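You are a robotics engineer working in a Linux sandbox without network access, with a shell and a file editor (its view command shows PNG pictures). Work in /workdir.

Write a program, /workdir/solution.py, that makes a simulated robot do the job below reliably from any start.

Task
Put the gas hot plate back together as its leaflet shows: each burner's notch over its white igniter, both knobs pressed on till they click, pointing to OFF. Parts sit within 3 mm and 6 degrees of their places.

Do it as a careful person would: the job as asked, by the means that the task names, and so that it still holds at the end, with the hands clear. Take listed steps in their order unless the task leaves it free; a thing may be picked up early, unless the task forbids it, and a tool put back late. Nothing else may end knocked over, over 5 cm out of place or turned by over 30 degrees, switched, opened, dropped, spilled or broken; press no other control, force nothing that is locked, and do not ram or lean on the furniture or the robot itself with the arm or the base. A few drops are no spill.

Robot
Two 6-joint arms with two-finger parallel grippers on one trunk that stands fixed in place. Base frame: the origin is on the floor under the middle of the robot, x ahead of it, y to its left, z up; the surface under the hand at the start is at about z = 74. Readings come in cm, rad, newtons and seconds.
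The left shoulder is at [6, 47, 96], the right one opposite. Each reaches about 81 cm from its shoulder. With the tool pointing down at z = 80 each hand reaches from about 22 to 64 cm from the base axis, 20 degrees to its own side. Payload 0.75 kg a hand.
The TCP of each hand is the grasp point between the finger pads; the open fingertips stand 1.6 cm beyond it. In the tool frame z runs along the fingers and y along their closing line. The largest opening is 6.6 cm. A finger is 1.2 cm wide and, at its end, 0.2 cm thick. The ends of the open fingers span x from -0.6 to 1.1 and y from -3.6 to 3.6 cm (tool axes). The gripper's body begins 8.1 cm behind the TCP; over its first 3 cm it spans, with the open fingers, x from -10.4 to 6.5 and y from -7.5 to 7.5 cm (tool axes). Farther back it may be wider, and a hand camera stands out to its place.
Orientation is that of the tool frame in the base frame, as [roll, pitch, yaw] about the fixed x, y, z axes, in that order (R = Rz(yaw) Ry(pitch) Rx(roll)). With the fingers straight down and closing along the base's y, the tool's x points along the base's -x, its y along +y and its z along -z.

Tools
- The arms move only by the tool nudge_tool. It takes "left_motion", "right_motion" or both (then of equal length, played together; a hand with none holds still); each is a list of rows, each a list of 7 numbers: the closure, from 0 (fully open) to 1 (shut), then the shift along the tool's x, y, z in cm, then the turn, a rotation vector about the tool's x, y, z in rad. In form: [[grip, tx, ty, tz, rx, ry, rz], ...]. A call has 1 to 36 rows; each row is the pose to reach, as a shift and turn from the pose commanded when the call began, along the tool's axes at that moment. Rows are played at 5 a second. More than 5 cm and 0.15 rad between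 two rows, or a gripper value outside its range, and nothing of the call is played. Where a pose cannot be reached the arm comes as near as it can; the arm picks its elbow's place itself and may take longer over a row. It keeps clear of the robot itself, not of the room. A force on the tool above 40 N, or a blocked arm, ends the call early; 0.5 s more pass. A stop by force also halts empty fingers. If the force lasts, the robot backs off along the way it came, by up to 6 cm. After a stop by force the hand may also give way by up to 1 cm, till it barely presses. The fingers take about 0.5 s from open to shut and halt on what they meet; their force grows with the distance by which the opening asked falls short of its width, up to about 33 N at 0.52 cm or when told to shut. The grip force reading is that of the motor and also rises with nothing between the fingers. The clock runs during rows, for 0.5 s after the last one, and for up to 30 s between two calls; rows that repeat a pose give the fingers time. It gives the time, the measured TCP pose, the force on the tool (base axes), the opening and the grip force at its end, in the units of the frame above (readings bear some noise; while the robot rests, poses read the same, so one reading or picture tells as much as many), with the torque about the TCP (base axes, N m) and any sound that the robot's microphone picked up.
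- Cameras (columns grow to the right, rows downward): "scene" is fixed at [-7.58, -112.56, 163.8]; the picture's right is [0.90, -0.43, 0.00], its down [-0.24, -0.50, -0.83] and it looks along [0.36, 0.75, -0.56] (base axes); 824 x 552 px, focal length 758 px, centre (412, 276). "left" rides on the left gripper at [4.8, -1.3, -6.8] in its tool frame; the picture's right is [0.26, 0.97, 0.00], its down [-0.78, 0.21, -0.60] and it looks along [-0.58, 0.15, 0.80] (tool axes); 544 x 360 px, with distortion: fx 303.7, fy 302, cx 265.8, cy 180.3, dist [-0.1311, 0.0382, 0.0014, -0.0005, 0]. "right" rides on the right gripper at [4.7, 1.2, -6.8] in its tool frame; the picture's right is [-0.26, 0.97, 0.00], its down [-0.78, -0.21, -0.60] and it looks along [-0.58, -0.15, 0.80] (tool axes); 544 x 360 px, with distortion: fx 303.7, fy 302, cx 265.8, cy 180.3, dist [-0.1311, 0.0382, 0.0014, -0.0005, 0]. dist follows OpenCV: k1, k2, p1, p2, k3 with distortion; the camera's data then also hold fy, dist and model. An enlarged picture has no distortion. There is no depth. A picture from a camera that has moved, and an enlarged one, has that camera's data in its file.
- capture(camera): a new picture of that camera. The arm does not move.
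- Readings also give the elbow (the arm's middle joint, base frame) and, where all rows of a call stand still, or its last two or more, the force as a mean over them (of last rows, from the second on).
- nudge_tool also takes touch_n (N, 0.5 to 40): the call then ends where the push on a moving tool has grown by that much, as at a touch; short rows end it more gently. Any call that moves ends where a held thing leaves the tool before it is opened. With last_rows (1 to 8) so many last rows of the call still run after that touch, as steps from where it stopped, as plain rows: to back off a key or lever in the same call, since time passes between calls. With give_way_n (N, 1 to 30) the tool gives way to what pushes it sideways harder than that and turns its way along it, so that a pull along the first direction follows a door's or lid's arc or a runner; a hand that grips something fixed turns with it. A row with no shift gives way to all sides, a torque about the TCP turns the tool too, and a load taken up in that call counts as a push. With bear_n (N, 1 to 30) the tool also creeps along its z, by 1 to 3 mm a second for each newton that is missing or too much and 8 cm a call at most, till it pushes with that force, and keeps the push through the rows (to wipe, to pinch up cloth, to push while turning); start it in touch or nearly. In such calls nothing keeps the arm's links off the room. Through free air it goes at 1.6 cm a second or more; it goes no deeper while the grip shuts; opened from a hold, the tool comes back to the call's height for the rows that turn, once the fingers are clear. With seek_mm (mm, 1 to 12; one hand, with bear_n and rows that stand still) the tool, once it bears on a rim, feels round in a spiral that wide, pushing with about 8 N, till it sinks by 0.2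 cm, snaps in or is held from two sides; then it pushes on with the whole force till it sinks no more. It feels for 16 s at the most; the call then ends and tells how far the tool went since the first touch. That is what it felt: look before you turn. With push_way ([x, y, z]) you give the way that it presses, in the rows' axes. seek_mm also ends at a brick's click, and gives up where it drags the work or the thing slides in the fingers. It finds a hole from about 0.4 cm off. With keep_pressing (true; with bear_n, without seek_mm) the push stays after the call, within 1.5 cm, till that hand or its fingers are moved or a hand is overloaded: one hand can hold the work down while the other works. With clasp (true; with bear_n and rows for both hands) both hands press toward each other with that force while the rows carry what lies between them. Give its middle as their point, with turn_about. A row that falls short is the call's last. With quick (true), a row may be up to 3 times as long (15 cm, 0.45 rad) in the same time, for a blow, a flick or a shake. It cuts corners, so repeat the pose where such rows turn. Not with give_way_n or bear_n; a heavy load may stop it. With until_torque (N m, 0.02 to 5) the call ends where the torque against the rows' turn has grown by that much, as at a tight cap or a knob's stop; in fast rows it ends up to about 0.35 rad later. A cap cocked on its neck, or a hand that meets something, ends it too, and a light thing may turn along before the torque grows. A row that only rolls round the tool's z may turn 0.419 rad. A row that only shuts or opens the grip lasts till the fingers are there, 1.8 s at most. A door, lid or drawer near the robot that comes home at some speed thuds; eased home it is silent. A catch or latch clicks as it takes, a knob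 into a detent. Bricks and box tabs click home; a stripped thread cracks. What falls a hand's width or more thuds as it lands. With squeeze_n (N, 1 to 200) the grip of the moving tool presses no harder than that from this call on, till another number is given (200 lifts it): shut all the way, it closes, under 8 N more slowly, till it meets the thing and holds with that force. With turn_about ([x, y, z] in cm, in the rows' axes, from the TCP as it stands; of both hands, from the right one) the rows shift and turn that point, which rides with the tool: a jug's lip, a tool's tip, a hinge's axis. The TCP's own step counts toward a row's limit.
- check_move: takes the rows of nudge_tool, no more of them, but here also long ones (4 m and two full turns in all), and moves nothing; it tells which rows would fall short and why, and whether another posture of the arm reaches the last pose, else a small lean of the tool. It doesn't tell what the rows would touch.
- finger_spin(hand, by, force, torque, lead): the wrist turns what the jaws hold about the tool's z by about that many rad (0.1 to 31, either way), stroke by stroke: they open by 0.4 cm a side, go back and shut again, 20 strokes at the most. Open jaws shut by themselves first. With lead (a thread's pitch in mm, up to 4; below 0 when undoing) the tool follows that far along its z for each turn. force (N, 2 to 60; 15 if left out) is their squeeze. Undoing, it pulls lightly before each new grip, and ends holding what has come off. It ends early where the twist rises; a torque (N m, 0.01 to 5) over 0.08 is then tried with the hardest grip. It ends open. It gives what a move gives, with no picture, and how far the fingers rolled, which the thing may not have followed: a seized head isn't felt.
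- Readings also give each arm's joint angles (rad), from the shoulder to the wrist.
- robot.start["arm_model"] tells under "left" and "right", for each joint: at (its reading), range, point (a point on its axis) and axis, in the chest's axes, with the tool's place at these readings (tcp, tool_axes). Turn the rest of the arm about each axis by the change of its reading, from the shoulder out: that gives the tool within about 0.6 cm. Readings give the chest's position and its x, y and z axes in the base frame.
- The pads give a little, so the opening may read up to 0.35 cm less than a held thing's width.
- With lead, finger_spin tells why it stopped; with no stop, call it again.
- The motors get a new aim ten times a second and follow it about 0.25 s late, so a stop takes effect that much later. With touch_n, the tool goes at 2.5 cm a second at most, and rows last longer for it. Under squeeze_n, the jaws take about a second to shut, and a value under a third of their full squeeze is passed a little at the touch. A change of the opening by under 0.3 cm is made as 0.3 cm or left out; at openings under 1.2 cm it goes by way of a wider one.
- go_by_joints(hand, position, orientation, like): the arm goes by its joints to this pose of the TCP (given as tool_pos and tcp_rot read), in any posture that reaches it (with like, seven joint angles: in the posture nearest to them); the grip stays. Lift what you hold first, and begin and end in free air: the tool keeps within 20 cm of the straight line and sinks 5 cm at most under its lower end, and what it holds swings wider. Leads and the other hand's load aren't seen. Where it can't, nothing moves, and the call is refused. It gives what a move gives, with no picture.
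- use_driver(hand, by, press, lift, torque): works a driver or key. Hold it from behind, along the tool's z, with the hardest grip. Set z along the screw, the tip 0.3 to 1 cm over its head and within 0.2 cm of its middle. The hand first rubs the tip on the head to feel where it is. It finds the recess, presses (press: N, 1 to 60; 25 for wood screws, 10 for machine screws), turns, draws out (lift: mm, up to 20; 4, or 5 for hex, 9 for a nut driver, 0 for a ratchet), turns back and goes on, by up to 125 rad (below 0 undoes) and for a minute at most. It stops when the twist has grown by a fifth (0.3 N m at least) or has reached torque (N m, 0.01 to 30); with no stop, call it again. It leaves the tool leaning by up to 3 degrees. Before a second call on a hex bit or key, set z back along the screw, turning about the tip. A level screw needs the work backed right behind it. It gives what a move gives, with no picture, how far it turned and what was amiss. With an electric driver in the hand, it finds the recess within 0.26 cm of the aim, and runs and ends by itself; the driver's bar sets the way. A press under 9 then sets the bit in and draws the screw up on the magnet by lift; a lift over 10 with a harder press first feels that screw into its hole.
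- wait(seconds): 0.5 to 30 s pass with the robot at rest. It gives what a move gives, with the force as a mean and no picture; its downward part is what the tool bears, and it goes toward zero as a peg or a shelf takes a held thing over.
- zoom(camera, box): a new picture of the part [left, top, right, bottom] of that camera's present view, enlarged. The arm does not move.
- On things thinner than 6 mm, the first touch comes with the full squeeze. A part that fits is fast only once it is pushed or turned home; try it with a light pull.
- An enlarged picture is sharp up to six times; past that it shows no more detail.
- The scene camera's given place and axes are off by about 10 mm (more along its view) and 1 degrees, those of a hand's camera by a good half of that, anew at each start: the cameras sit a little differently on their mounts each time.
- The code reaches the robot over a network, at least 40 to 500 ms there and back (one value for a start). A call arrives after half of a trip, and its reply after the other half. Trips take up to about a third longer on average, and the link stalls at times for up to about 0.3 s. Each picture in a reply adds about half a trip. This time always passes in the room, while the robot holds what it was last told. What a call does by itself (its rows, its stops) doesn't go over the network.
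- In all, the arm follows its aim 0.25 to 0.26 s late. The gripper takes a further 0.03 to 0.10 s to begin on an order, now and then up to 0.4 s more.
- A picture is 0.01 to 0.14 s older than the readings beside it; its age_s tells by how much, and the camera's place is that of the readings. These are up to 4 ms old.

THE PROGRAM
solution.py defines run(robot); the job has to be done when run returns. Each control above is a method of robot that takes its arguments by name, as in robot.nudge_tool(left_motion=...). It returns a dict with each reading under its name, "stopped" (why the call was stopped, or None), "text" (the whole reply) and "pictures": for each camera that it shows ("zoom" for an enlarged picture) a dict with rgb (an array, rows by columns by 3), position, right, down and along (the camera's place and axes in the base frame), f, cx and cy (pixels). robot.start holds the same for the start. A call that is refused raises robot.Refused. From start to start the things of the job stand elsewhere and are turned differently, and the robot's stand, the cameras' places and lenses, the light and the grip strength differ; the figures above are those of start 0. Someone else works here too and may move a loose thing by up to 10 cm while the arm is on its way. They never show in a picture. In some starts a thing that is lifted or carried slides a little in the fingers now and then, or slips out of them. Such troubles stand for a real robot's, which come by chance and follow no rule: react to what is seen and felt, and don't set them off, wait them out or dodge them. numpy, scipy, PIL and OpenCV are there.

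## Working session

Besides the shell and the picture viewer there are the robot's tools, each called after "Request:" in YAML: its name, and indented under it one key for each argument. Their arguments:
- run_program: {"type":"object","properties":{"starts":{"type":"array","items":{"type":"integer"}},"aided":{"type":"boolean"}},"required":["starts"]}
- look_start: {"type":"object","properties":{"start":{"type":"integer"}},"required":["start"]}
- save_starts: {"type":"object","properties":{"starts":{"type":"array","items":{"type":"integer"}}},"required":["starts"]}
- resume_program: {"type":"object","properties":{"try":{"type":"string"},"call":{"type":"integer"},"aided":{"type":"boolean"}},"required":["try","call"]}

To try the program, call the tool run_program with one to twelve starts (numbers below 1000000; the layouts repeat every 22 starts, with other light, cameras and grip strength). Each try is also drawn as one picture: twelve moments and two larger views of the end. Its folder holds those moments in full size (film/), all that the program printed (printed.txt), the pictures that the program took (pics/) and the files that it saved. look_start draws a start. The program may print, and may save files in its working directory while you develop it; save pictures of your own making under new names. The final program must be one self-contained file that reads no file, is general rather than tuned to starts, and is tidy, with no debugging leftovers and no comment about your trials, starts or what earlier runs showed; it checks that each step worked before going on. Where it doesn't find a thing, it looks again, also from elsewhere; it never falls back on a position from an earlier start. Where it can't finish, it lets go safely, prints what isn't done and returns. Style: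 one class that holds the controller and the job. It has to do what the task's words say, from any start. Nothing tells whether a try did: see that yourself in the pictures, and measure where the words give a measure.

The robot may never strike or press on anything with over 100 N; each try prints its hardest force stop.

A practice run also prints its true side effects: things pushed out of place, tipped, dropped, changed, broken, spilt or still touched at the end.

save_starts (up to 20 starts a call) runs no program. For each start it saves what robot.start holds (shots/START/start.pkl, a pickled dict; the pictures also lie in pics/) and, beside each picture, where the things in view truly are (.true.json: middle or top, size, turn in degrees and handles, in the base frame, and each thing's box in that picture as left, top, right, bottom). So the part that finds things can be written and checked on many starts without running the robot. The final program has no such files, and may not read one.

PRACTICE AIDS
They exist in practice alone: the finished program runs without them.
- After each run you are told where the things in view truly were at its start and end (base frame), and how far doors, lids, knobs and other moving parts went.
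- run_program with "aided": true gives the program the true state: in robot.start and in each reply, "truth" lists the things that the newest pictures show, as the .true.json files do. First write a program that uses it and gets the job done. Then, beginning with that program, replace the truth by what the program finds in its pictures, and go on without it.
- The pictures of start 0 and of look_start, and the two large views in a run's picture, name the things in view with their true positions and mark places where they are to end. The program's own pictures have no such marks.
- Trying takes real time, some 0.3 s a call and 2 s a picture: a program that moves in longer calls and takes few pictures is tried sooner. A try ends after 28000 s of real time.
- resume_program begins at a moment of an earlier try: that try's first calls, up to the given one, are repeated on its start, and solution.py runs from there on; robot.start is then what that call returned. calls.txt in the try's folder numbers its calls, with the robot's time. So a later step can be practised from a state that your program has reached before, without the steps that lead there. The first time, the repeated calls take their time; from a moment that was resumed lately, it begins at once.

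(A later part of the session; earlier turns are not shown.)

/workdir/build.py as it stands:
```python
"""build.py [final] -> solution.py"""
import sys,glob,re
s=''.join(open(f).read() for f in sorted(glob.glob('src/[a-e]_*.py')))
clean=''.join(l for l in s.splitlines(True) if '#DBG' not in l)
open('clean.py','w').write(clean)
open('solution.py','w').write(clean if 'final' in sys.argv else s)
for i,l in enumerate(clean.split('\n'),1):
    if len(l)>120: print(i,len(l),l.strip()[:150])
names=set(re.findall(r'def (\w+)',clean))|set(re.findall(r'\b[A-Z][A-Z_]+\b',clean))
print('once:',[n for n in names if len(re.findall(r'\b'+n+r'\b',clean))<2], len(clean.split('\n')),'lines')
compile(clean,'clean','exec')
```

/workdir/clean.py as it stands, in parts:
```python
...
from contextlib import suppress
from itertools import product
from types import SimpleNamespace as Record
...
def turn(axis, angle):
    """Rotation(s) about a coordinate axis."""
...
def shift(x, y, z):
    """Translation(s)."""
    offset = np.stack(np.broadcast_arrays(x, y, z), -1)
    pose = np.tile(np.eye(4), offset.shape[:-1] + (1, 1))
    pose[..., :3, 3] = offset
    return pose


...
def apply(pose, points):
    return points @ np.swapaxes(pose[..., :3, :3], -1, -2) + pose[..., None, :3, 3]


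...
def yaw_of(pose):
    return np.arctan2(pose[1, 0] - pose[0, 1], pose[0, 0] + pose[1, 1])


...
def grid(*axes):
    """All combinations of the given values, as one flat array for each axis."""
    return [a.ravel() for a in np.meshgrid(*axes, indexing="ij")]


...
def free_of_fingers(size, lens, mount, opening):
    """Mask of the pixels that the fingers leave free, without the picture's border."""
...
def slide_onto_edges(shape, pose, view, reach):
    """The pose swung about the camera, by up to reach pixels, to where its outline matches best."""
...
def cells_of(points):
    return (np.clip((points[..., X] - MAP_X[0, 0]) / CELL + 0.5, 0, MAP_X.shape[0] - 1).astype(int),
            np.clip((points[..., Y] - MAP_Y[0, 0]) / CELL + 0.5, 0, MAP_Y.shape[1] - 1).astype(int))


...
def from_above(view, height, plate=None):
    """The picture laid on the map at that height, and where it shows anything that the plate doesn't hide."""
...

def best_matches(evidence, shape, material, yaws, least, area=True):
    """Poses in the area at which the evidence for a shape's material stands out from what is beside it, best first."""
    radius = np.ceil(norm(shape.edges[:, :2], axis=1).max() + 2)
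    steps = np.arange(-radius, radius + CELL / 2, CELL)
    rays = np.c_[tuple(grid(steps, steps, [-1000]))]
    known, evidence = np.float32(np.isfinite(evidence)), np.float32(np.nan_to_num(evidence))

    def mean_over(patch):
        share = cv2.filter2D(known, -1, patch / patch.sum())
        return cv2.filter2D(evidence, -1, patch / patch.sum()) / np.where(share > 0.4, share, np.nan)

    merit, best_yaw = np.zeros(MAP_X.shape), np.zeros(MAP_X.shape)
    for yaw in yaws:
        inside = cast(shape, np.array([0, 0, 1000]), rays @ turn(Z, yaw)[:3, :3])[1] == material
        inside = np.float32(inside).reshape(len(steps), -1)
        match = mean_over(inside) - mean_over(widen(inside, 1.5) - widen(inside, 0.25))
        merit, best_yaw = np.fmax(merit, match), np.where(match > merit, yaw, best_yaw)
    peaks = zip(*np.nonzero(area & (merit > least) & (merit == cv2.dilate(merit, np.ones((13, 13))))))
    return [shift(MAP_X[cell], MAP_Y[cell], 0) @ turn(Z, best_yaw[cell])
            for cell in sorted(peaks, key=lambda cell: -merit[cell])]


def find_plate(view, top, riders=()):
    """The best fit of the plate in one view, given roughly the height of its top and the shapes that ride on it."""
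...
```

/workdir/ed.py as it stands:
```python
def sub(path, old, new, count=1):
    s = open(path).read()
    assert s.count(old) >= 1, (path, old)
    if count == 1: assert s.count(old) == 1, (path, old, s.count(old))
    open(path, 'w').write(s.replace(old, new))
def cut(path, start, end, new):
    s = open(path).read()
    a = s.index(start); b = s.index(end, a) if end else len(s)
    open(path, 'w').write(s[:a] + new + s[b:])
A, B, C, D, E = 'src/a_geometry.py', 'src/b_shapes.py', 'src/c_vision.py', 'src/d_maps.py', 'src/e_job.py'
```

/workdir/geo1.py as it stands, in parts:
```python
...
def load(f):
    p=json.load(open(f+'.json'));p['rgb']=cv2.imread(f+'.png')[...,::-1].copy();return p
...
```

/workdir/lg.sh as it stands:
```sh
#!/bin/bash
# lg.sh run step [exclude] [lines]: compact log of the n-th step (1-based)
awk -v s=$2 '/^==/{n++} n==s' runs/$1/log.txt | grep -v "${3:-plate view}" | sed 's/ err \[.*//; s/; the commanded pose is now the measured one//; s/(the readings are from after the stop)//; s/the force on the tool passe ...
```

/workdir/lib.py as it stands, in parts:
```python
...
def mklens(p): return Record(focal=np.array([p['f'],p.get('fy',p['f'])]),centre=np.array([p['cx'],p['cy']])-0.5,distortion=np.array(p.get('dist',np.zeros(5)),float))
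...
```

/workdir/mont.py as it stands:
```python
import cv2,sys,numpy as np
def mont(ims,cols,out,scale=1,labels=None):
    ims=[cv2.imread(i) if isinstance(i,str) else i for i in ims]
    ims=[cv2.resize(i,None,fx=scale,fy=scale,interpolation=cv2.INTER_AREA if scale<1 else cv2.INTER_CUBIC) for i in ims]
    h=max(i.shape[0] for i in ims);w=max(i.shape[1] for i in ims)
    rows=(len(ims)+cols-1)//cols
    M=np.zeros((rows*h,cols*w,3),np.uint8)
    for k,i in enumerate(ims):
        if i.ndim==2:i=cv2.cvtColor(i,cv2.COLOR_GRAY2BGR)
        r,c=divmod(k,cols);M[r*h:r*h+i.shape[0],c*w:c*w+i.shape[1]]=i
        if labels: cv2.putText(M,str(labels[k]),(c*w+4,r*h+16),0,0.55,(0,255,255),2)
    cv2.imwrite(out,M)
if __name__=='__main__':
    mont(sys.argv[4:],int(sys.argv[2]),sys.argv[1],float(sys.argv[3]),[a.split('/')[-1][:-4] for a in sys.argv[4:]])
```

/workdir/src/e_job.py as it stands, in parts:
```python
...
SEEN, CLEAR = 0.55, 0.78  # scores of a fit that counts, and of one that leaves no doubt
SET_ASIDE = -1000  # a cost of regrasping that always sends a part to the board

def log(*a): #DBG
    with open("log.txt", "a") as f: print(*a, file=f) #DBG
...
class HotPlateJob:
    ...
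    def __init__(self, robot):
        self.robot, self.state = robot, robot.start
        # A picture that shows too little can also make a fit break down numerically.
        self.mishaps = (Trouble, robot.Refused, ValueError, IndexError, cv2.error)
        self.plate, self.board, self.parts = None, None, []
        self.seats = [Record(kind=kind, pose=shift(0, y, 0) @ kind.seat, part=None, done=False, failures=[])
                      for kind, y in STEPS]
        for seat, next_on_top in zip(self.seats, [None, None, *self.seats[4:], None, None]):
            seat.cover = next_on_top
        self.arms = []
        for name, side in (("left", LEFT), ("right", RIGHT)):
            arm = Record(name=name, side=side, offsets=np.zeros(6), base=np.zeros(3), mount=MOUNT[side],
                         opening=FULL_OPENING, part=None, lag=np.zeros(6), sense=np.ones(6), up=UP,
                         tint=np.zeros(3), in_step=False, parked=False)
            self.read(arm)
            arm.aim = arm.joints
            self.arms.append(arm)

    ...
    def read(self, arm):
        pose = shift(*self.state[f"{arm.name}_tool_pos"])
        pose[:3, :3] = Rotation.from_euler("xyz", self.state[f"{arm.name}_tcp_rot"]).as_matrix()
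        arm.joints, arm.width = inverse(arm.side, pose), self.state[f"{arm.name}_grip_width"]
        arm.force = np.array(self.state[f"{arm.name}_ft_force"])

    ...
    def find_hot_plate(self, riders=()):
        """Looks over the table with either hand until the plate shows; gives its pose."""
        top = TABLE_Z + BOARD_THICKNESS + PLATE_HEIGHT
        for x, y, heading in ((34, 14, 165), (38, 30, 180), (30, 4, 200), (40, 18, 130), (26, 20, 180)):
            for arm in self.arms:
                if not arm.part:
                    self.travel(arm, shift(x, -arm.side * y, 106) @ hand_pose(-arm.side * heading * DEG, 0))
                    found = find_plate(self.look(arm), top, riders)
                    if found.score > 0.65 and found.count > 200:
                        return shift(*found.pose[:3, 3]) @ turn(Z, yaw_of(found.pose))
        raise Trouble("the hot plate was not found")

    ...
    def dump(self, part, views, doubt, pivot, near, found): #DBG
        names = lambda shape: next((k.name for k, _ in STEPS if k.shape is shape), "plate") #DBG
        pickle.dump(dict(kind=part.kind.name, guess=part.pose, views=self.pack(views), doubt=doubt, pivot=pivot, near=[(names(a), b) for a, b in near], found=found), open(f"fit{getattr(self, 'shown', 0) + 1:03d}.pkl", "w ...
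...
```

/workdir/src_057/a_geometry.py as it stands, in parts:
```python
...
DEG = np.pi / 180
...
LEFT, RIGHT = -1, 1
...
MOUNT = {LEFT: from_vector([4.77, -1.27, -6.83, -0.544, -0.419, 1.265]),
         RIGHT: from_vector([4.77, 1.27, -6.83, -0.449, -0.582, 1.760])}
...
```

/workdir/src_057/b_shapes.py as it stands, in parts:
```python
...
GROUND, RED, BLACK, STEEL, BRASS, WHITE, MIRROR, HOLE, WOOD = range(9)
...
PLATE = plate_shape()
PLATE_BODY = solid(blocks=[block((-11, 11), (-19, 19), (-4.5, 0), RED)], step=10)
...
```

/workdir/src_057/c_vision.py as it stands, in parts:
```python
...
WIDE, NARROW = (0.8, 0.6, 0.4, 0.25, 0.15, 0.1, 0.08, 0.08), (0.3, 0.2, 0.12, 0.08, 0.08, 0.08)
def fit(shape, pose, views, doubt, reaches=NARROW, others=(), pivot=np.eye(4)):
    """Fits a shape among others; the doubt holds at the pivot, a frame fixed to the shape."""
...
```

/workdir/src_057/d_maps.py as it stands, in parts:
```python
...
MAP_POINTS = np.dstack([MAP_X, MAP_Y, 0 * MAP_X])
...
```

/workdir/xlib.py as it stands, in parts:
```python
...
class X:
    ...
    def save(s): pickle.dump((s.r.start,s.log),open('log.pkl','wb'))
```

View /workdir/o.png

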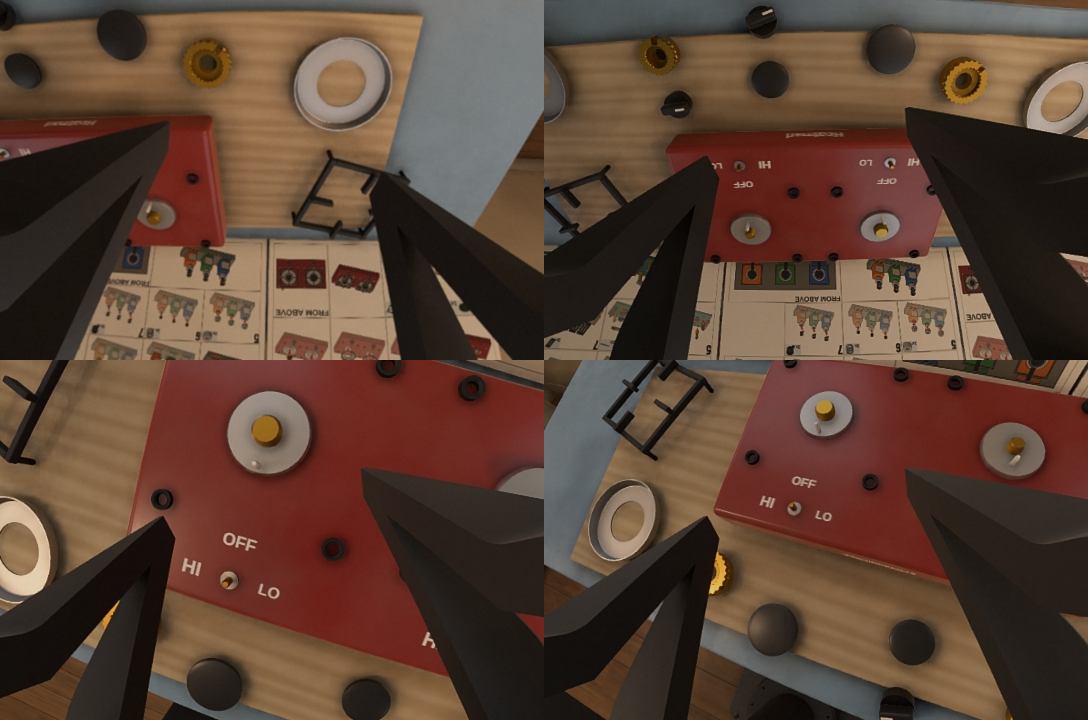

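```bash
cd /workdir && cat > t_fp.py <<'E'
from lib import *
import sys
def view_of(png):
    p=json.load(open(png[:-4]+'.json')); im=np.float32(cv2.imread(png)[...,::-1])
    T=shift(*p['position']); T[:3,:3]=Rotation.from_matrix(np.c_[p['right'],p['down'],p['along']]).as_matrix()
    side=LEFT if 'left' in png else RIGHT; lens=mklens(p)
    return Record(image=im,lens=lens,pose=T,free=free_of_fingers(im.shape,lens,MOUNT[side],6.59),mount=MOUNT[side],tint=np.zeros(3))
if __name__=='__main__':
    ims=[]
    for f in sys.argv[1:]:
        view=view_of(f); top=80.8
        colours, seen = from_above(view, top)
        red, green, blue = np.moveaxis(colours + 1, -1, 0)
        evidence = seen * np.where((red > 1.3 * green) & (red > 1.15 * blue) & (green < 1.25 * blue), 1, -1)
        ims.append(np.hstack([np.uint8(colours[...,::-1]*seen[...,None]),np.uint8(np.dstack([127+127*evidence]*3))]))
        for spot in best_matches(evidence, PLATE_BODY, RED, DEG * np.arange(0, 180, 4), 0.05)[:3]:
            print('spot',spot[:2,3],yaw_of(spot)/DEG)
            for flip, rise in zip(*grid([0, np.pi], [0, -1.5, 1.5])):
                pose = slide_onto_edges(PLATE, shift(0, 0, top + rise) @ spot @ turn(Z, flip), view, 40)
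                r=fit(PLATE, pose, [view], [3, 3, 3, 0.1, 0.1, 0.2], (1.5, 1.2, *WIDE))
                print('   ',round(r.score,2),r.count,r.pose[:3,3],round(yaw_of(r.pose)/DEG))
    cv2.imwrite('o.png',np.vstack(ims))
E
python t_fp.py runs/057_start123/pics/022_left.png runs/057_start123/pics/035_right.png
```

```text
spot [69.75 43.25] 108.0
    0.13 21 [67.17 45.25 79.51] 108
    0.13 21 [67.66 45.8  78.85] 107
    0.09 16 [66.43 44.81 79.79] 109
    0.03 8 [65.62 45.   77.41] -72
    0.01 4 [65.18 46.86 77.08] -67
    0.02 4 [66.1  45.13 78.99] -67
spot [65.  41.5] 108.0
    0.09 13 [65.37 42.46 81.97] 106
    0.09 15 [65.73 42.99 81.47] 105
    0.1 17 [65.   41.7  82.71] 105
    0.03 12 [59.21 46.97 79.85] -63
    0.04 11 [63.14 45.47 81.57] -68
    0.05 13 [62.83 43.97 81.93] -70
spot [ 59.  -20.5] 56.0
    0.06 3 [ 56.   -22.21  80.  ] 53
    0.09 11 [ 53.86 -20.98  75.93] 53
    0.08 4 [ 56.47 -20.99  80.47] 53
    0.13 3 [ 56.04 -22.23  80.03] -127
    0.21 9 [ 58.49 -20.03  78.36] -124
    0.14 3 [ 56.45 -20.97  80.45] -127
spot [56.   -3.25] 80.0
    0.17 128 [52.87 -5.12 80.56] 84
    0.14 107 [54.65 -3.72 78.66] 81
    0.16 121 [53.21 -4.28 80.39] 81
    0.24 154 [53.07  0.03 80.83] -94
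    0.24 154 [53.82  0.36 79.78] -94
    0.23 146 [52.94  0.03 80.92] -94
spot [59.  5.] 0.0
    0.76 323 [58.25  5.68 80.8 ] 1
    0.75 322 [58.25  5.69 80.8 ] 1
    0.76 323 [58.25  5.68 80.8 ] 1
    0.17 88 [63.15  5.06 83.91] 177
    0.22 107 [63.44  5.69 82.87] -179
    0.16 80 [61.99  4.99 84.82] 177
spot [54.25  2.  ] 52.0
    0.21 126 [53.19  0.28 80.5 ] 52
    0.2 119 [53.64  0.42 79.92] 52
    0.21 125 [52.92  0.22 80.74] 52
    0.2 109 [55.45  4.4  81.15] -130
    0.18 102 [55.97  4.2  80.6 ] -123
    0.19 106 [53.92  3.9  82.85] -128
```

View /workdir/o.png

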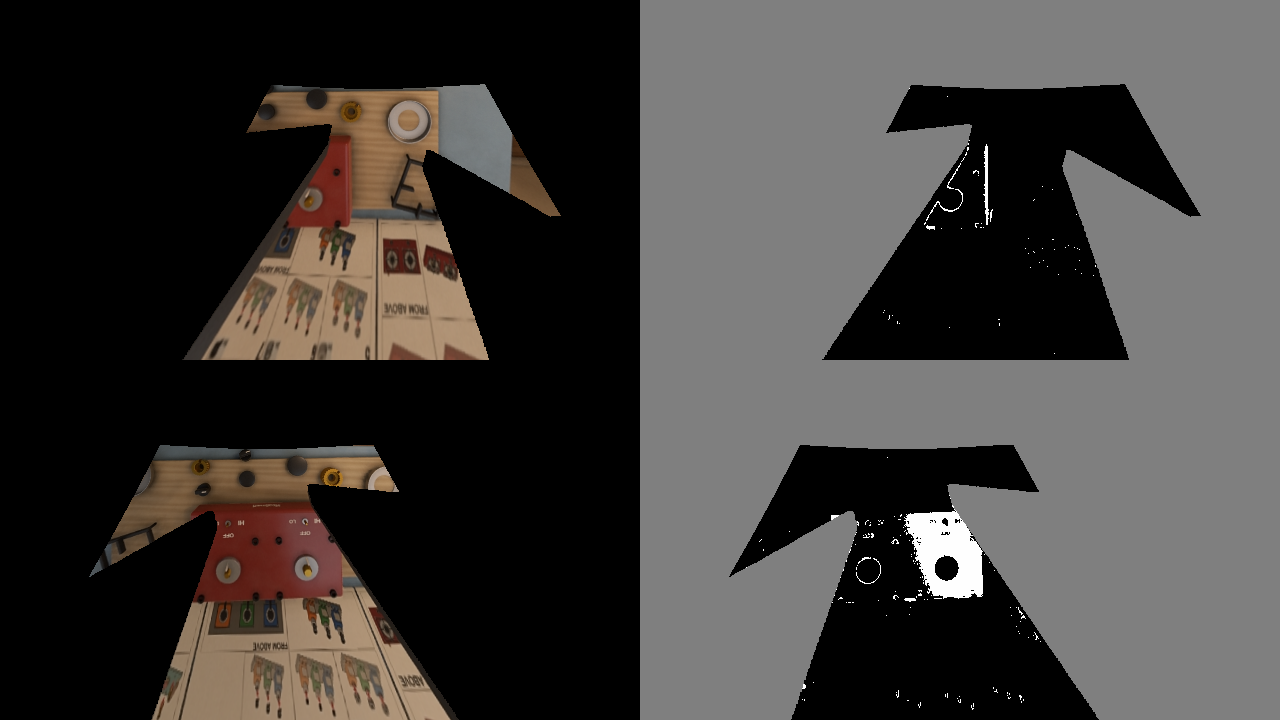

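```bash
cd /workdir && cat > t_red.py <<'E'
from t_fp import *
import os
cases=[]; seen_starts=set()
for run in sorted(glob.glob('runs/*_start*'),reverse=True):
    s=run.split('start')[1]
    if s in seen_starts or not os.path.exists(run+'/log.txt'): continue
    m=re.findall(r'calibrated \[(.*?)\] (\S+)',open(run+'/log.txt').read())
    if s=='123': P=shift(57.6,-12.2,80.8)@turn(Z,2*DEG)
    elif not m: continue
    else: P=shift(*np.array(m[0][0].split(),float))@turn(Z,float(m[0][1])*DEG)
    pics=[f for f in sorted(glob.glob(run+'/pics/*.png')) if not os.path.basename(f).startswith('000') and 'zoom' not in f]
    if len(pics)<20: continue
    seen_starts.add(s); cases.append((run,P,pics[:21]))
pickle.dump(cases,open('cases_fp.pkl','wb')); print(len(cases))
rows=[]
for run,P,pics in cases:
    for f in (pics[0],pics[3],pics[15]):
        v=view_of(f); c,seen=from_above(v,P[2,3]); L=np.log(c+8); loc=apply(inv(P),MAP_POINTS)
        inside=seen&(abs(loc[...,0])<9)&(abs(loc[...,1])<17); out=seen&((abs(loc[...,0])>16)|(abs(loc[...,1])>24))
        if inside.sum()<500 or out.sum()<500: continue
        k=L@[1,-2,1]; rg=L@[1,-1,0]; r,g,b=np.moveaxis(c+1,-1,0); old=(r>1.3*g)&(r>1.15*b)&(g<1.25*b)
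        rows.append([int(run.split('start')[1]),*np.percentile(k[inside],[25,50]),*np.percentile(k[out],[50,90]),old[inside].mean(),old[out].mean(),(k>0.2)[inside].mean(),(k>0.2)[out].mean()])
rows=np.array(rows); print(np.percentile(rows,[0,1,5,50,95,99,100],axis=0)); print(rows[np.argsort(rows[:,5])[:8]]); print(rows[np.argsort(rows[:,7])[:8]]); print(rows[np.argsort(-rows[:,8])[:8]])
E
python t_red.py
```

```text
113
[[  0.    -0.04   0.02  -0.2   -0.16   0.05   0.     0.37   0.  ]
 [  1.     0.01   0.39  -0.12  -0.07   0.06   0.     0.54   0.  ]
 [  6.     0.13   0.49  -0.08  -0.04   0.39   0.     0.73   0.  ]
 [ 79.     0.5    0.63  -0.03   0.01   0.82   0.01   0.85   0.01]
 [130.     0.65   0.71   0.01   0.07   0.89   0.06   0.89   0.05]
 [134.     0.67   0.75   0.03   0.13   0.9    0.09   0.9    0.08]
 [141.     0.7    0.77   0.04   0.2    0.92   0.11   0.97   0.1 ]]
[[100.     0.06   0.65  -0.06  -0.03   0.05   0.01   0.71   0.03]
 [111.     0.64   0.69  -0.05  -0.01   0.05   0.     0.87   0.03]
 [133.    -0.03   0.57  -0.08  -0.03   0.05   0.01   0.57   0.03]
 [123.     0.04   0.67  -0.04   0.02   0.06   0.     0.67   0.03]
 [ 45.     0.13   0.65  -0.05  -0.01   0.08   0.01   0.73   0.03]
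 [ 14.     0.69   0.74  -0.01   0.03   0.1    0.02   0.86   0.03]
 [ 91.     0.16   0.64  -0.03   0.03   0.19   0.01   0.74   0.03]
 [ 18.     0.6    0.67  -0.06  -0.02   0.22   0.01   0.85   0.03]]
[[ 59.    -0.02   0.02  -0.08  -0.04   0.35   0.02   0.37   0.03]
 [133.    -0.04   0.02  -0.12  -0.08   0.34   0.     0.37   0.  ]
 [ 51.     0.     0.17  -0.1   -0.01   0.48   0.     0.49   0.  ]
 [ 67.     0.02   0.38  -0.06   0.     0.51   0.01   0.52   0.01]
 [133.    -0.03   0.57  -0.08  -0.03   0.05   0.01   0.57   0.03]
 [124.     0.07   0.66   0.02   0.07   0.58   0.04   0.58   0.04]
 [ 45.     0.03   0.61  -0.05  -0.     0.23   0.01   0.66   0.01]
 [123.     0.04   0.67  -0.04   0.02   0.06   0.     0.67   0.03]]
[[ 18.     0.46   0.57  -0.07   0.2    0.68   0.09   0.88   0.1 ]
 [ 91.     0.48   0.6   -0.02   0.18   0.77   0.1    0.86   0.09]
 [ 44.     0.52   0.65  -0.02   0.16   0.82   0.11   0.86   0.09]
 [  3.     0.52   0.6   -0.04   0.15   0.83   0.11   0.85   0.09]
 [133.     0.46   0.61  -0.06   0.06   0.63   0.07   0.81   0.08]
 [114.     0.65   0.72   0.03   0.09   0.85   0.08   0.87   0.07]
 [ 78.     0.51   0.6   -0.03   0.05   0.9    0.08   0.9    0.07]
 [111.     0.44   0.6   -0.07   0.     0.61   0.06   0.82   0.07]]
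```

```bash
cd /workdir && cat > t_fp2.py <<'E'
from t_fp import *
cases=pickle.load(open('cases_fp.pkl','rb')); part=int(sys.argv[1]); rows=[]
cv2.setNumThreads(1)
for run,P,pics in cases[part::2]:
    for i,f in enumerate(pics[:2]):
        r=find_plate(view_of(f),80.8)
        if r.count: 
            e=inv(P)@r.pose; rows.append((int(run.split('start')[1]),i,r.score,r.count,norm(e[:2,3]),abs(yaw_of(e)/DEG)))
        else: rows.append((int(run.split('start')[1]),i,0,0,99,99))
np.save(f'fp_{sys.argv[2]}_{part}.npy',rows)
E
cat > t_fp3.py <<'E'
import numpy as np,sys
np.set_printoptions(precision=2,suppress=True)
for n in sys.argv[1:]:
    r=np.vstack([np.load(f'fp_{n}_{p}.npy') for p in (0,1)]); ok=(r[:,4]<7)&(r[:,5]<12); acc=(r[:,2]>0.65)&(r[:,3]>200)
    print(n,len(r),'accepted',acc.sum(),'wrong accepted',(acc&~ok).sum(),'right rejected',(ok&~acc).sum()); print(r[acc&~ok]); w=r[~ok]; print('worst wrong',w[np.argsort(-w[:,2]*np.minimum(w[:,3],200))[:6]]); print('right',np.percentile(r[ok&acc][:,2:],[0,5,50,100],axis=0))
E
export OMP_NUM_THREADS=1; time (python t_fp2.py 0 old & python t_fp2.py 1 old; wait)
python - <<'E'
from ed import *
sub(D,'''    red, green, blue = np.moveaxis(colours + 1, -1, 0)
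    evidence = seen * np.where((red > 1.3 * green) & (red > 1.15 * blue) & (green < 1.25 * blue), 1, -1)
''','''    # Red lacks green against both red and blue, which a warm or cold light hardly changes.
    evidence = seen * np.where(np.log(colours + 8) @ [1, -2, 1] > 0.25, 1, -1)
''')
E
python t_fp3.py old
```

```text
old 226 accepted 206 wrong accepted 1 right rejected 5
[[123.     1.     0.76 323.    17.9    1.24]]
worst wrong [[123.     1.     0.76 323.    17.9    1.24]
 [ 45.     1.     0.29 168.    14.36  88.43]
 [124.     0.     0.21 181.    26.14 142.44]
 [ 99.     0.     0.23 139.     6.97  87.13]
 [  3.     0.     0.18 162.    13.78  74.63]
 [128.     0.     0.21 127.     4.26  32.34]]
right [[  0.69 204.     0.1    0.03]
 [  0.76 261.     0.29   0.13]
 [  0.88 511.     1.27   1.65]
 [  0.97 776.     3.57   6.4 ]]
real	5m24.801s
user	10m25.133s
sys	0m9.254s
```

```bash
cd /workdir && export OMP_NUM_THREADS=1; time (python t_fp2.py 0 new & python t_fp2.py 1 new; wait); python t_fp3.py new
```

```text
new 226 accepted 195 wrong accepted 0 right rejected 7
[]
worst wrong [[ 23.     0.     0.35 194.     8.88  91.55]
 [ 45.     0.     0.32 176.     9.17  91.37]
 [133.     0.     0.31 172.     7.95  89.26]
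 [ 72.     0.     0.28 186.    10.15  91.45]
 [ 94.     0.     0.23 194.    14.65  87.99]
 [ 18.     0.     0.34 125.     4.1   15.  ]]
right [[  0.71 204.     0.1    0.04]
 [  0.77 270.     0.29   0.14]
 [  0.89 520.     1.26   1.56]
 [  0.97 776.     3.33   6.4 ]]
real	5m28.520s
user	10m10.689s
sys	0m3.660s
```

```bash
cd /workdir && cat > t_fp4.py <<'E'
from t_fp import *
o,n=[np.vstack([np.load(f'fp_{k}_{p}.npy') for p in (0,1)]) for k in ('old',sys.argv[1])]
good=lambda r:(r[:,4]<7)&(r[:,5]<12)&(r[:,2]>0.65)&(r[:,3]>200)
print(np.c_[o,n][good(o)!=good(n)])
cases={int(c[0].split('start')[1]):c for c in pickle.load(open('cases_fp.pkl','rb'))}
ims=[]
for s,i in n[good(o)&~good(n)][:8,:2].astype(int):
    run,P,pics=cases[s]; view=view_of(pics[i]); colours,seen=from_above(view,80.8)
    ev=seen*np.where(np.log(colours+8)@[1,-2,1]>0.25,1,-1)
    b=np.uint8(np.dstack([127+127*ev]*3)); 
    for k,sp in enumerate(best_matches(ev,PLATE_BODY,RED,DEG*np.arange(0,180,4),0.05)[:3]):
        c=np.c_[cells_of(apply(sp,np.array([[-11,-19,0],[11,-19,0],[11,19,0],[-11,19,0.]])))][:,::-1]
        cv2.polylines(b,[np.int32(c)],True,[(0,0,255),(0,255,0),(255,0,0)][k])
    ims.append(np.hstack([np.uint8(colours[...,::-1]*seen[...,None])[60:300,160:480],b[60:300,160:480]]))
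while len(ims)%2: ims.append(0*ims[0])
cv2.imwrite('o.png',np.vstack([np.hstack(ims[i:i+2]) for i in range(0,len(ims),2)]))
E
python t_fp4.py new
```

```text
[[130.     0.     0.75 242.     1.74   0.42 130.     0.     0.18 124.    15.43  97.54]
 [128.     0.     0.21 127.     4.26  32.34 128.     0.     0.9  320.     1.63   0.68]
 [141.     0.     0.84 317.     1.68   2.37 141.     0.     0.21 140.    12.59  87.34]
 [103.     0.     0.88 394.     2.67   2.51 103.     0.     0.18 146.     9.51  92.02]
 [ 99.     0.     0.23 139.     6.97  87.13  99.     0.     0.87 361.     2.61   1.59]
 [ 91.     0.     0.18 114.    20.85  10.65  91.     0.     0.73 451.     3.06   1.  ]
 [ 80.     1.     0.86 652.     0.82   5.51  80.     1.     0.31 226.     1.34   0.15]
 [ 87.     0.     0.77 557.     2.59   2.01  87.     0.     0.17 152.    13.92  93.63]
 [ 69.     0.     0.76 467.     3.57   0.85  69.     0.     0.2  177.    13.36  88.21]
 [ 59.     0.     0.92 391.     2.35   2.89  59.     0.     0.19 158.    12.97  92.28]
 [ 64.     0.     0.88 277.     0.89   0.62  64.     0.     0.19 109.     9.62  94.3 ]
 [  3.     0.     0.18 162.    13.78  74.63   3.     0.     0.91 551.     2.45   1.32]
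 [ 23.     0.     0.71 328.     1.69   1.6   23.     0.     0.35 194.     8.88  91.55]
 [131.     0.     0.79 561.     2.18   0.78 131.     0.     0.18 156.    14.32  88.02]
 [123.     0.     0.13  21.    58.24 105.95 123.     0.     0.71 205.     1.26   1.43]
 [123.     1.     0.76 323.    17.9    1.24 123.     1.     0.88 687.     1.43   1.2 ]
 [111.     0.     0.23  82.    46.92  27.54 111.     0.     0.84 355.     1.16   0.95]
 [110.     0.     0.69 284.     2.03   2.1  110.     0.     0.22 141.     7.43  87.29]
 [108.     0.     0.87 247.     0.77   0.04 108.     0.     0.21 101.     6.71  88.22]
 [104.     0.     0.79 363.     0.55   1.13 104.     0.     0.18 125.     7.83  85.95]
 [100.     0.     0.25  96.    47.17  34.32 100.     0.     0.78 320.     2.53   0.94]
 [ 94.     0.     0.73 440.     2.57   1.93  94.     0.     0.23 194.    14.65  87.99]
 [ 81.     0.     0.86 390.     1.84   2.76  81.     0.     0.16 130.    10.44  92.23]
 [ 84.     0.     0.87 320.     1.04   0.55  84.     0.     0.22 170.    11.51  90.79]
 [ 72.     0.     0.8  466.     2.08   1.55  72.     0.     0.28 186.    10.15  91.45]
 [ 60.     0.     0.79 368.     0.26   0.13  60.     0.     0.2  138.     8.17  87.69]
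 [ 50.     0.     0.89 501.     0.89   1.76  50.     0.     0.21 141.     8.93  89.6 ]
 [ 45.     1.     0.29 168.    14.36  88.43  45.     1.     0.83 666.     1.09   1.56]
 [ 15.     0.     0.89 410.     2.31   2.22  15.     0.     0.21 139.     7.43  87.33]
 [ 11.     0.     0.19 115.     3.02  36.42  11.     0.     0.86 349.     2.44   1.46]]
```

View /workdir/o.png

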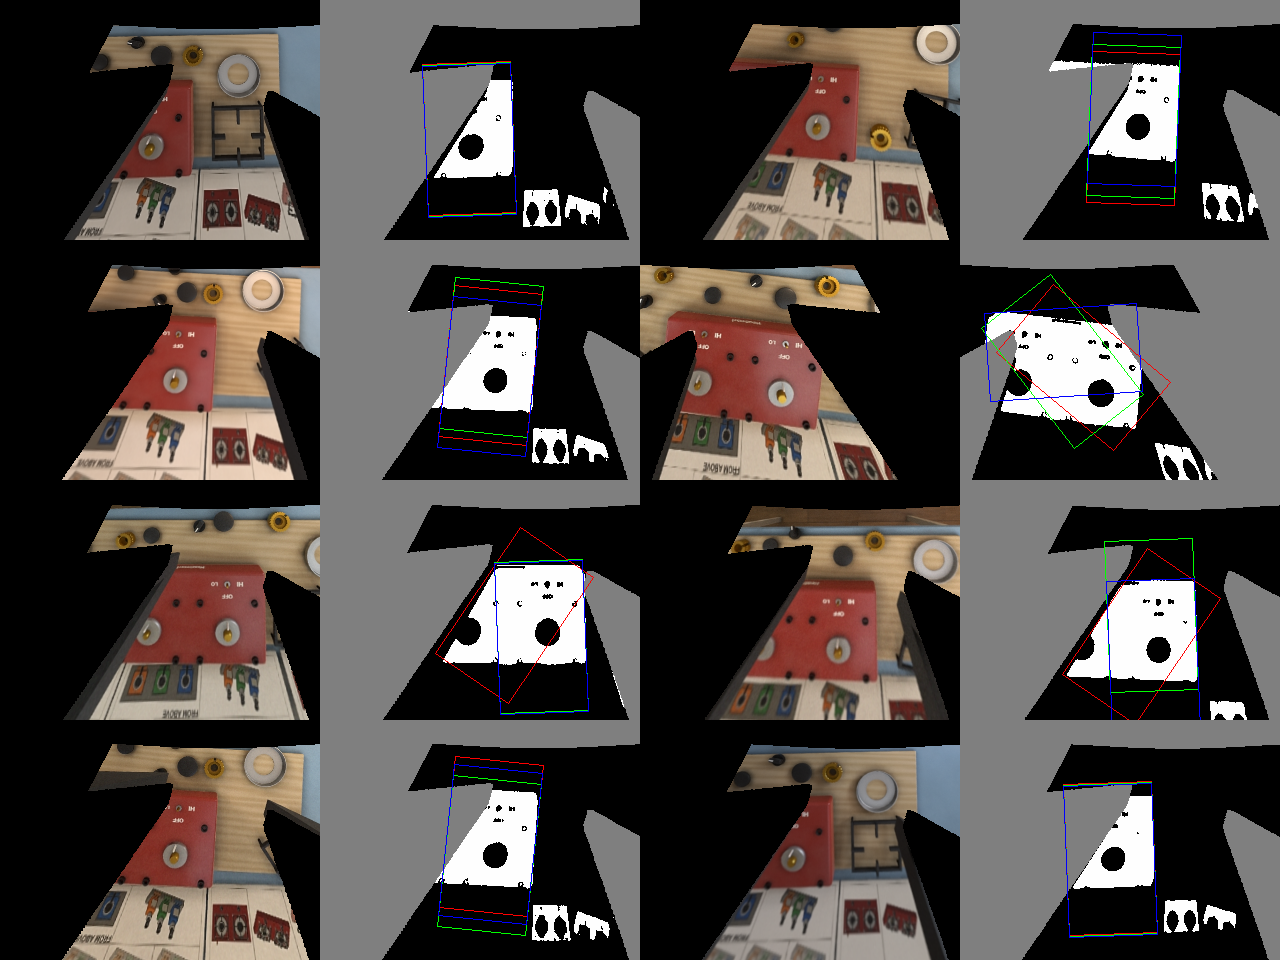

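```bash
cd /workdir && python - <<'E'
from ed import *
sub(D,'def best_matches(evidence, shape, material, yaws, least, area=True):','def best_matches(evidence, shape, material, yaws, least, area=True, beside=1.0):')
sub(D,'match = mean_over(inside) - mean_over(','match = mean_over(inside) - beside * mean_over(')
E
cat > t_fp5.py <<'E'
from t_fp import *
cases=pickle.load(open('cases_fp.pkl','rb')); part=int(sys.argv[1]); rows=[]
cv2.setNumThreads(1)
for run,P,pics in cases[part::2][::2]:
    for i,f in enumerate(pics[:2]):
        view=view_of(f); colours,seen=from_above(view,80.8)
        ev=seen*np.where(np.log(colours+8)@[1,-2,1]>0.25,1,-1); row=[]
        for w in (0.05,0.15,0.3,0.5):
            sp=best_matches(ev,PLATE_BODY,RED,DEG*np.arange(0,180,4),0.05,beside=w)[:3]
            e=[(norm((s-P)[:2,3]),abs((yaw_of(inv(P)@s)/DEG+90)%180-90)) for s in sp]+[(99,99)]*3
            row.append(e[:3])
        rows.append(row)
np.save(f'sp_{part}.npy',rows)
E
export OMP_NUM_THREADS=1; time (python t_fp5.py 0 & python t_fp5.py 1; wait); python - <<'E'
import numpy as np
r=np.vstack([np.load(f'/workdir/sp_{p}.npy') for p in (0,1)]); print(len(r))
for d,a in ((4,5),(6,8)):
    ok=(r[...,0]<d)&(r[...,1]<a); print(ok[:,:,0].sum(0),ok.any(2).sum(0))
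E
```

```text
114
[102 101  99  89] [102 101  99  95]
[112 112 111 105] [112 112 111 110]
real	7m0.744s
user	13m32.878s
sys	0m13.012s
```

```bash
cd /workdir && python - <<'E'
from ed import *
sub(D,'DEG * np.arange(0, 180, 4), 0.05)[:3]','DEG * np.arange(0, 180, 4), 0.05, beside=0.1)[:3]')
sub(A,'from itertools import product','from itertools import cycle, islice, product')
sub(E,'''SET_ASIDE = -1000''','''LOOKOUTS = (34, 14, 165), (38, 30, 180), (30, 4, 200), (40, 18, 130), (26, 20, 180)  # x, y, heading of the left hand
SET_ASIDE = -1000''')
sub(E,'''        self.plate, self.board, self.parts = None, None, []
''','''        self.plate, self.board, self.parts, self.lookouts = None, None, [], cycle(LOOKOUTS)
''')
sub(E,'''        """Looks over the table with either hand until the plate shows; gives its pose."""''','''        """Looks over the table with either hand, each time from elsewhere, until the plate shows; gives its pose."""''')
sub(E,'''        for x, y, heading in ((34, 14, 165), (38, 30, 180), (30, 4, 200), (40, 18, 130), (26, 20, 180)):''','''        for x, y, heading in islice(self.lookouts, len(LOOKOUTS)):''')
E
python build.py; export OMP_NUM_THREADS=1; time (python t_fp2.py 0 new2 & python t_fp2.py 1 new2; wait); python t_fp3.py new2;  python t_fp4.py new2
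```

```text
once: ['BORDER_REPLICATE', 'INTER_LINEAR', '__init__', 'OFF', 'MORPH_ELLIPSE'] 1782 lines
new2 226 accepted 218 wrong accepted 0 right rejected 8
[]
worst wrong []
right [[  0.69 203.     0.1    0.04]
 [  0.75 255.7    0.29   0.13]
 [  0.88 507.     1.3    1.57]
 [  0.97 776.     3.57   6.4 ]]
[[128.     0.     0.21 127.     4.26  32.34 128.     0.     0.9  319.     1.62   0.68]
 [ 99.     0.     0.23 139.     6.97  87.13  99.     0.     0.87 360.     2.6    1.58]
 [ 91.     0.     0.18 114.    20.85  10.65  91.     0.     0.73 449.     3.06   1.01]
 [  3.     0.     0.18 162.    13.78  74.63   3.     0.     0.91 551.     2.45   1.32]
 [ 18.     0.     0.21 120.     4.4   31.16  18.     0.     0.84 321.     0.75   0.36]
 [123.     0.     0.13  21.    58.24 105.95 123.     0.     0.72 206.     1.25   1.43]
 [123.     1.     0.76 323.    17.9    1.24 123.     1.     0.88 687.     1.43   1.2 ]
 [111.     0.     0.23  82.    46.92  27.54 111.     0.     0.84 355.     1.16   0.95]
 [100.     0.     0.25  96.    47.17  34.32 100.     0.     0.78 321.     2.53   0.94]
 [ 77.     0.     0.21 126.     5.96  85.74  77.     0.     0.88 367.     2.42   2.26]
 [ 45.     0.     0.24  61.    48.09  26.03  45.     0.     0.7  323.     1.68   1.17]
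 [ 45.     1.     0.29 168.    14.36  88.43  45.     1.     0.83 667.     1.09   1.56]
 [ 11.     0.     0.19 115.     3.02  36.42  11.     0.     0.86 349.     2.44   1.46]]
real	4m32.108s
user	8m47.228s
sys	0m3.685s
Traceback (most recent call last):
  File "/workdir/t_fp4.py", line 16, in <module>
    cv2.imwrite('o.png',np.vstack([np.hstack(ims[i:i+2]) for i in range(0,len(ims),2)]))
                        ~~~~~~~~~^^^^^^^^^^^^^^^^^^^^^^^^^^^^^^^^^^^^^^^^^^^^^^^^^^^^^^
ValueError: need at least one array to concatenate
```

```bash
cd /workdir && ./lg.sh 057_start127 1 "plate\|held\|fit" 1,70; echo; ./lg.sh 057_start133 1 "plate\|held\|fit" 1,90; echo; ./lg.sh 057_start124 11 "plate\|held" 1,90
```

```text
== knob 9.5 572.3|plan cost 1.8 left w1.2 lean 19 None [1.8 inf inf inf]|settle 0 miss 0.39 h 0.16|settle 1 miss 0.18 h 0.15|settle 2 miss 0.01 h -0.01|lower 0.24 [-0.34 0.5 -0.1 ] [-5.8, 10.1, 5.5]|lower 0.04 [-0.27 0.48 -0.27] [-6.4, 9.0, 5.0]|at grasp [0.539 0.067 0.291 -0.008 0.013 0. ]|width 1.1|place tip 0 [0.69 0.48 1.69 -0.28 0.69 -2.29]|settle 0 miss 0.10 h 0.22|settle 1 miss 0.07 h 0.09|lower 0.08 [0.13 -0.14 0.81] [-1.7, 1.5, 14.4]|lower -0.61 [0.2 -0.07 0.03] [2.6, -1.8, 7.1]|press -0.91 [0.22 -0.09 -0.09] [-1.2, 0.5, 15.0]|press -1.21 [0.21 -0.09 -0.14] [-1.1, 0.3, 19.2]|press -1.51 [0.23 -0.09 -0.16] [-4.9, 1.7, 22.9]|press -1.81 [0.24 -0.1 -0.17] [-8.6, 5.0, 25.7]|press -2.11 [0.26 -0.1 -0.19] [-11.4, 6.9, 30.5]|press -2.41 [0.33 -0.1 -0.21] [-10.7, 5.7, 34.8]|STOP stopped in row 2 (left hand): 46 N [0.69 0.49 1.69 -0.32 0.67 -2.27] [-8.1, 4.6, 2.0] glide press|NOT IN|place tip 0 [0.69 0.48 1.68 -0.28 0.69 -2.3 ]|settle 0 miss 0.05 h 0.34|lower -0.07 [0.16 -0.11 1.04] [-5.7, 2.9, 17.3]|lower -0.89 [0.4 -0.11 0.91] [-8.6, 5.4, 21.6]|NOT IN|TROUBLE the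 knob does not go into its place|lay at [39.304 11.924 75.37 ] tilt 0 [1.02 0.71 1.58 -0.64 0.92 -1.22]|settle 0 miss 0.20 h 0.33|lower -0.21 [0.07 -0.08 0.21] [0.1, 2.0, 5.6]|lower -0.41 [0.08 -0.09 0.2 ] [-1.1, -0.3, 9.3]|lower -0.61 [0.11 -0.11 0.18] [-2.5, 2.7, 11.7]|lower -0.81 [0.14 -0.14 0.13] [-5.6, 5.6, 15.5]|lower -0.83 [0.17 -0.17 0.13] [-4.9, 5.7, 15.3]|plan cost 0.8 left w1.2 lean -5 None [0.8 inf inf inf]|settle 0 miss 0.18 h 0.25|settle 1 miss 0.08 h 0.05|lower 0.16 [-0.08 -0.03 0.12] [-0.3, -0.2, 4.8]|lower -0.04 [-0.04 -0.05 -0.06] [1.2, -1.5, 5.7]|at grasp [0.063 -0.024 0.054 0.002 -0.002 0.005]|width 1.09|place tip 0 [0.62 0.58 1.46 -0.02 0.99 0.6 ]|settle 0 miss 0.12 h 0.18|settle 1 miss 0.05 h 0.02|lower 0.12 [0.02 -0.01 0.11] [2.5, 0.2, 5.5]|lower -0.08 [0.03 -0.01 0.09] [4.1, -1.9, 8.4]|lower -0.28 [0.04 -0.01 0.07] [2.9, -1.9, 12.6]|press -0.58 [0.06 -0.04 0.01] [3.7, -0.9, 16.5]|press -0.88 [0.08 -0.03 -0.01] [0.5, -0.4, 20.5]|heard: snap|press -1.18 [0.04 0.02 -0.07] [-3.1, 2.4, 21.8]|seat error [0.02 0.02 -0.05] tilt 0.1 yaw 0.6

== knob 9.5 686.0|plan cost 8.7 right w1.2 lean 16 [51.561 -49.674] [inf inf inf inf]|settle 0 miss 0.16 h 0.16|settle 1 miss 0.10 h 0.10|lower 0.19 [-0.02 -0.04 0.02] [-3.4, -4.4, 3.4]|at grasp [-0.018 0.036 -0.028 -0.003 -0.003 -0.001]|width 1.09|settle 0 miss 0.26 h 0.25|lower -0.13 [0.21 0. 0.14] [3.2, 0.0, 5.8]|lower -0.33 [0.16 -0.01 -0.03] [-2.2, 0.0, 7.0]|not seated yet|plan cost 5.0 right w1.2 lean 43 None [inf inf 5. inf]|settle 0 miss 0.23 h 0.36|settle 1 miss 0.13 h 0.11|lower 0.26 [-0.19 -0.25 0.09] [-5.6, -9.2, 6.3]|lower 0.06 [-0.17 -0.26 -0.16] [-5.1, -6.6, 7.2]|at grasp [-0.242 0.254 -0.007 -0.007 -0.005 -0.007]|width 1.09|place tip 0 [0.94 0.96 0.95 -0.74 0.94 -1.82]|settle 0 miss 0.30 h -0.14|settle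 1 miss 0.05 h 0.06|lower 0.16 [0.01 0.09 0.87] [-4.4, -5.2, 8.6]|lower -0.59 [0.1 0.08 0.84] [-7.5, -5.7, 14.4]|lower -0.66 [0.11 0.09 0.83] [-6.1, -3.6, 15.5]|NOT IN|place tip 0 [0.94 0.96 0.95 -0.74 0.94 -1.82]|settle 0 miss 0.15 h -0.02|settle 1 miss 0.09 h 0.13|settle 2 miss 0.09 h -0.10|lower 0.12 [0.02 0.05 0.76] [-5.5, -4.8, 9.5]|lower -0.52 [0.04 0.07 0.73] [-4.1, 0.2, 13.8]|lower -0.7 [0.04 0.08 0.73] [-6.7, -5.2, 15.1]|NOT IN|TROUBLE the knob does not go into its place|lay at [46.304 -7.076 75.327] tilt 0 [0.98 0.78 1.54 -1.06 0.73 -1.32]|settle 0 miss 0.20 h 0.28|lower -0.16 [0.03 0. 0.07] [-4.7, -5.5, 7.1]|lower -0.36 [0.07 0.02 0.07] [-5.5, -7.4, 8.6]|lower -0.56 [0.1 0.06 0.06] [-4.7, -6.5, 9.3]|plan cost 5.6 right w1.2 lean 43 None [inf inf 5.6 inf]|settle 0 miss 0.19 h 0.29|settle 1 miss 0.10 h 0.11|lower 0.21 [-0.16 -0.16 0.04] [-3.3, -4.0, 6.1]|at grasp [-0.088 0.165 -0.132 -0.004 -0.001 -0.003]|width 1.09|place tip 0 [0.94 0.96 0.95 -0.75 0.94 -1.81]|settle 0 miss 0.10 h -0.09|settle 1 miss 0.07 h 0.10|lower 0.05 [0.02 0.05 0.21] [1.1, 1.8, 5.1]|lower -0.15 [0.05 0.05 0.1 ] [0.8, 2.2, 5.9]|lower -0.35 [0.06 0.05 0.08] [3.0, 7.5, 7.4]|lower -0.55 [0.07 0.05 0.08] [0.7, 6.6, 9.0]|lower -0.75 [0.07 0.05 0.07] [-0.2, 4.3, 10.7]|press -1.05 [0.08 0.06 0.06] [-1.9, 1.9, 11.6]|press -1.35 [0.09 0.06 0.06] [-4.5, -1.4, 14.4]|press -1.65 [0.1 0.07 0.05] [-9.1, -4.9, 16.2]|press -1.95 [0.12 0.08 0.04] [-11.9, -8.9, 18.3]|press -2.25 [0.2 0.12 0.02] [-9.4, -4.0, 20.3]|press -2.55 [0.2 0.12 0.01] [-13.7, -10.3, 23.0]|heard: snap|press -2.85 [0.29 0.17 -0.1 ] [-11.3, -4.8, 24.0]|seat error [0.01 0.01 -0. ] tilt 0.3 yaw -0.3

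== large cap 9.5 1389.5|[fit72] large cap 0.86 197 n1 [39. -3.66 75.44] tilt 1.3 yaw -0.0|step 0.012|[fit73] large cap 0.84 195 n1 [39. -3.65 75.4 ] tilt 0.0 yaw -0.0|plan cost 3.2 right w5.8 lean 37 None [7.6 3.2]|[fit74] large cap 1.00 110 n1 [39.03 -3.63 75.48] tilt 0.0 yaw -0.0|[fit75] large cap 1.00 110 n1 [39. -3.62 75.48] tilt 0.0 yaw -0.0|settle 0 miss 0.18 h 0.30|[fit76] large cap 1.00 110 n1 [39.01 -3.64 75.5 ] tilt 0.0 yaw -0.0|settle 1 miss 0.07 h 0.04|lower 0.09 [-0.03 -0.02 0.27] [1.1, 3.1, 4.8]|lower -0.11 [-0.06 -0.1 -0.1 ] [-0.4, -1.4, 5.7]|at grasp [-0.109 0.1 0.045 -0. 0.002 -0.002]|width 5.7|[fit77] large cap 1.00 91 n1 [39.09 -3.55 78.57] tilt 0.2 yaw 0.3|place tip 0 [0.72 0.88 1.04 -0.22 0.58 -2.69]|[fit78] large cap 0.84 76 n3 [59.08 -4.63 86.19] tilt 0.7 yaw 29.2|[fit79] large cap 1.00 91 n1 [59.38 -4.62 84.18] tilt 0.2 yaw 29.2|settle 0 miss 0.12 h -0.08|[fit80] large cap 1.00 91 n1 [59.3 -4.57 84.03] tilt 0.3 yaw 29.0|settle 1 miss 0.05 h -0.21|lower 0.35 [-0.05 0.09 0.52] [4.1, 3.5, 4.4]|lower -0.04 [0.02 0.15 0.48] [0.4, 0.4, 6.7]|lower -0.4 [0.08 0.18 0.46] [0.1, -0.6, 8.3]|lower -0.47 [0.11 0.2 0.46] [1.8, 1.5, 8.9]|NOT IN|place tip 0 [0.71 0.88 1.04 -0.22 0.58 -2.7 ]|[fit81] large cap 0.81 74 n3 [59.17 -4.67 86.09] tilt 1.0 yaw 29.0|[fit82] large cap 0.99 90 n1 [59.35 -4.51 84.14] tilt 0.2 yaw 28.9|settle 0 miss 0.02 h -0.10|lower 0.24 [0.04 0.18 0.47] [-1.0, -2.1, 4.4]|lower -0.11 [0.07 0.2 0.46] [6.4, 5.4, 8.2]|lower -0.45 [0.09 0.21 0.47] [3.1, 1.7, 8.8]|lower -0.58 [0.11 0.22 0.45] [-4.4, -3.8, 10.3]|NOT IN|TROUBLE the large cap does not go into its place|lay at [41.185 -3.327 75.287] tilt 0 [1.11 0.83 1.44 -0.89 0.76 -1.29]|settle 0 miss 0.19 h 0.14|lower -0.02 [0.04 0.02 0.3 ] [-1.2, -3.5, 7.4]|lower -0.22 [0.07 0.04 0.28] [-4.8, -6.5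, 9.7]|lower -0.42 [0.09 0.07 0.28] [-3.2, -5.6, 10.0]|lower -0.62 [0.13 0.12 0.29] [-6.1, -9.3, 12.4]|lower -0.64 [0.14 0.13 0.29] [-6.4, -9.7, 12.5]|[fit83] large cap 0.91 212 n1 [41.39 -3.23 75.36] tilt 0.6 yaw -1.1|step 0.011|[fit84] large cap 0.93 208 n1 [41.39 -3.22 75.36] tilt 0.0 yaw -1.1|plan cost 4.0 right w5.8 lean 40 None [7.7 4. ]|[fit85] large cap 1.00 110 n1 [41.37 -3.2 75.49] tilt 0.0 yaw -1.1|[fit86] large cap 1.00 110 n1 [41.38 -3.18 75.48] tilt 0.0 yaw -1.1|settle 0 miss 0.19 h 0.24|[fit87] large cap 1.00 110 n1 [41.36 -3.18 75.49] tilt 0.0 yaw -1.1|settle 1 miss 0.10 h 0.08|lower 0.07 [-0.11 -0.23 0.07] [-2.8, -6.4, 5.7]|at grasp [-0.036 0.233 -0.12 -0.007 -0.001 -0.007]|width 5.67|[fit88] large cap 0.95 86 n1 [41.48 -3.46 78.25] tilt 0.5 yaw -1.6|place tip 0 [0.78 0.91 0.99 -0.56 0.67 -2.17]|[fit89] large cap 0.81 74 n3 [59.09 -4.52 86.23] tilt 0.8 yaw 14.3|[fit90] large cap 1.00 91 n1 [59.48 -4.59 84.25] tilt 0.1 yaw 13.7|settle 0 miss 0.16 h -0.01|[fit91] large cap 1.00 91 n1 [59.23 -4.55 83.9 ] tilt 0.5 yaw 14.1|settle 1 miss 0.12 h -0.36|[fit92] large cap 1.00 91 n1 [59.29 -4.54 84.34] tilt 0.0 yaw 14.1|settle 2 miss 0.04 h 0.08|lower 0.06 [-0.05 -0.03 0.22] [3.8, 4.3, 4.3]|lower -0.14 [-0.09 -0.04 0.04] [-1.3, -1.6, 4.7]|[fit93] large cap 1.00 110 n1 [59.14 -4.6 82.91] tilt 0.4 yaw 14.1|seat error [-0.11 -0.04 0.02] tilt 0.4 yaw 0.0
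```

```bash
cd /workdir && python build.py && rm -rf src_058 && cp -r src src_058
```

```text
once: ['MORPH_ELLIPSE', 'BORDER_REPLICATE', 'INTER_LINEAR', '__init__', 'OFF'] 1782 lines
```

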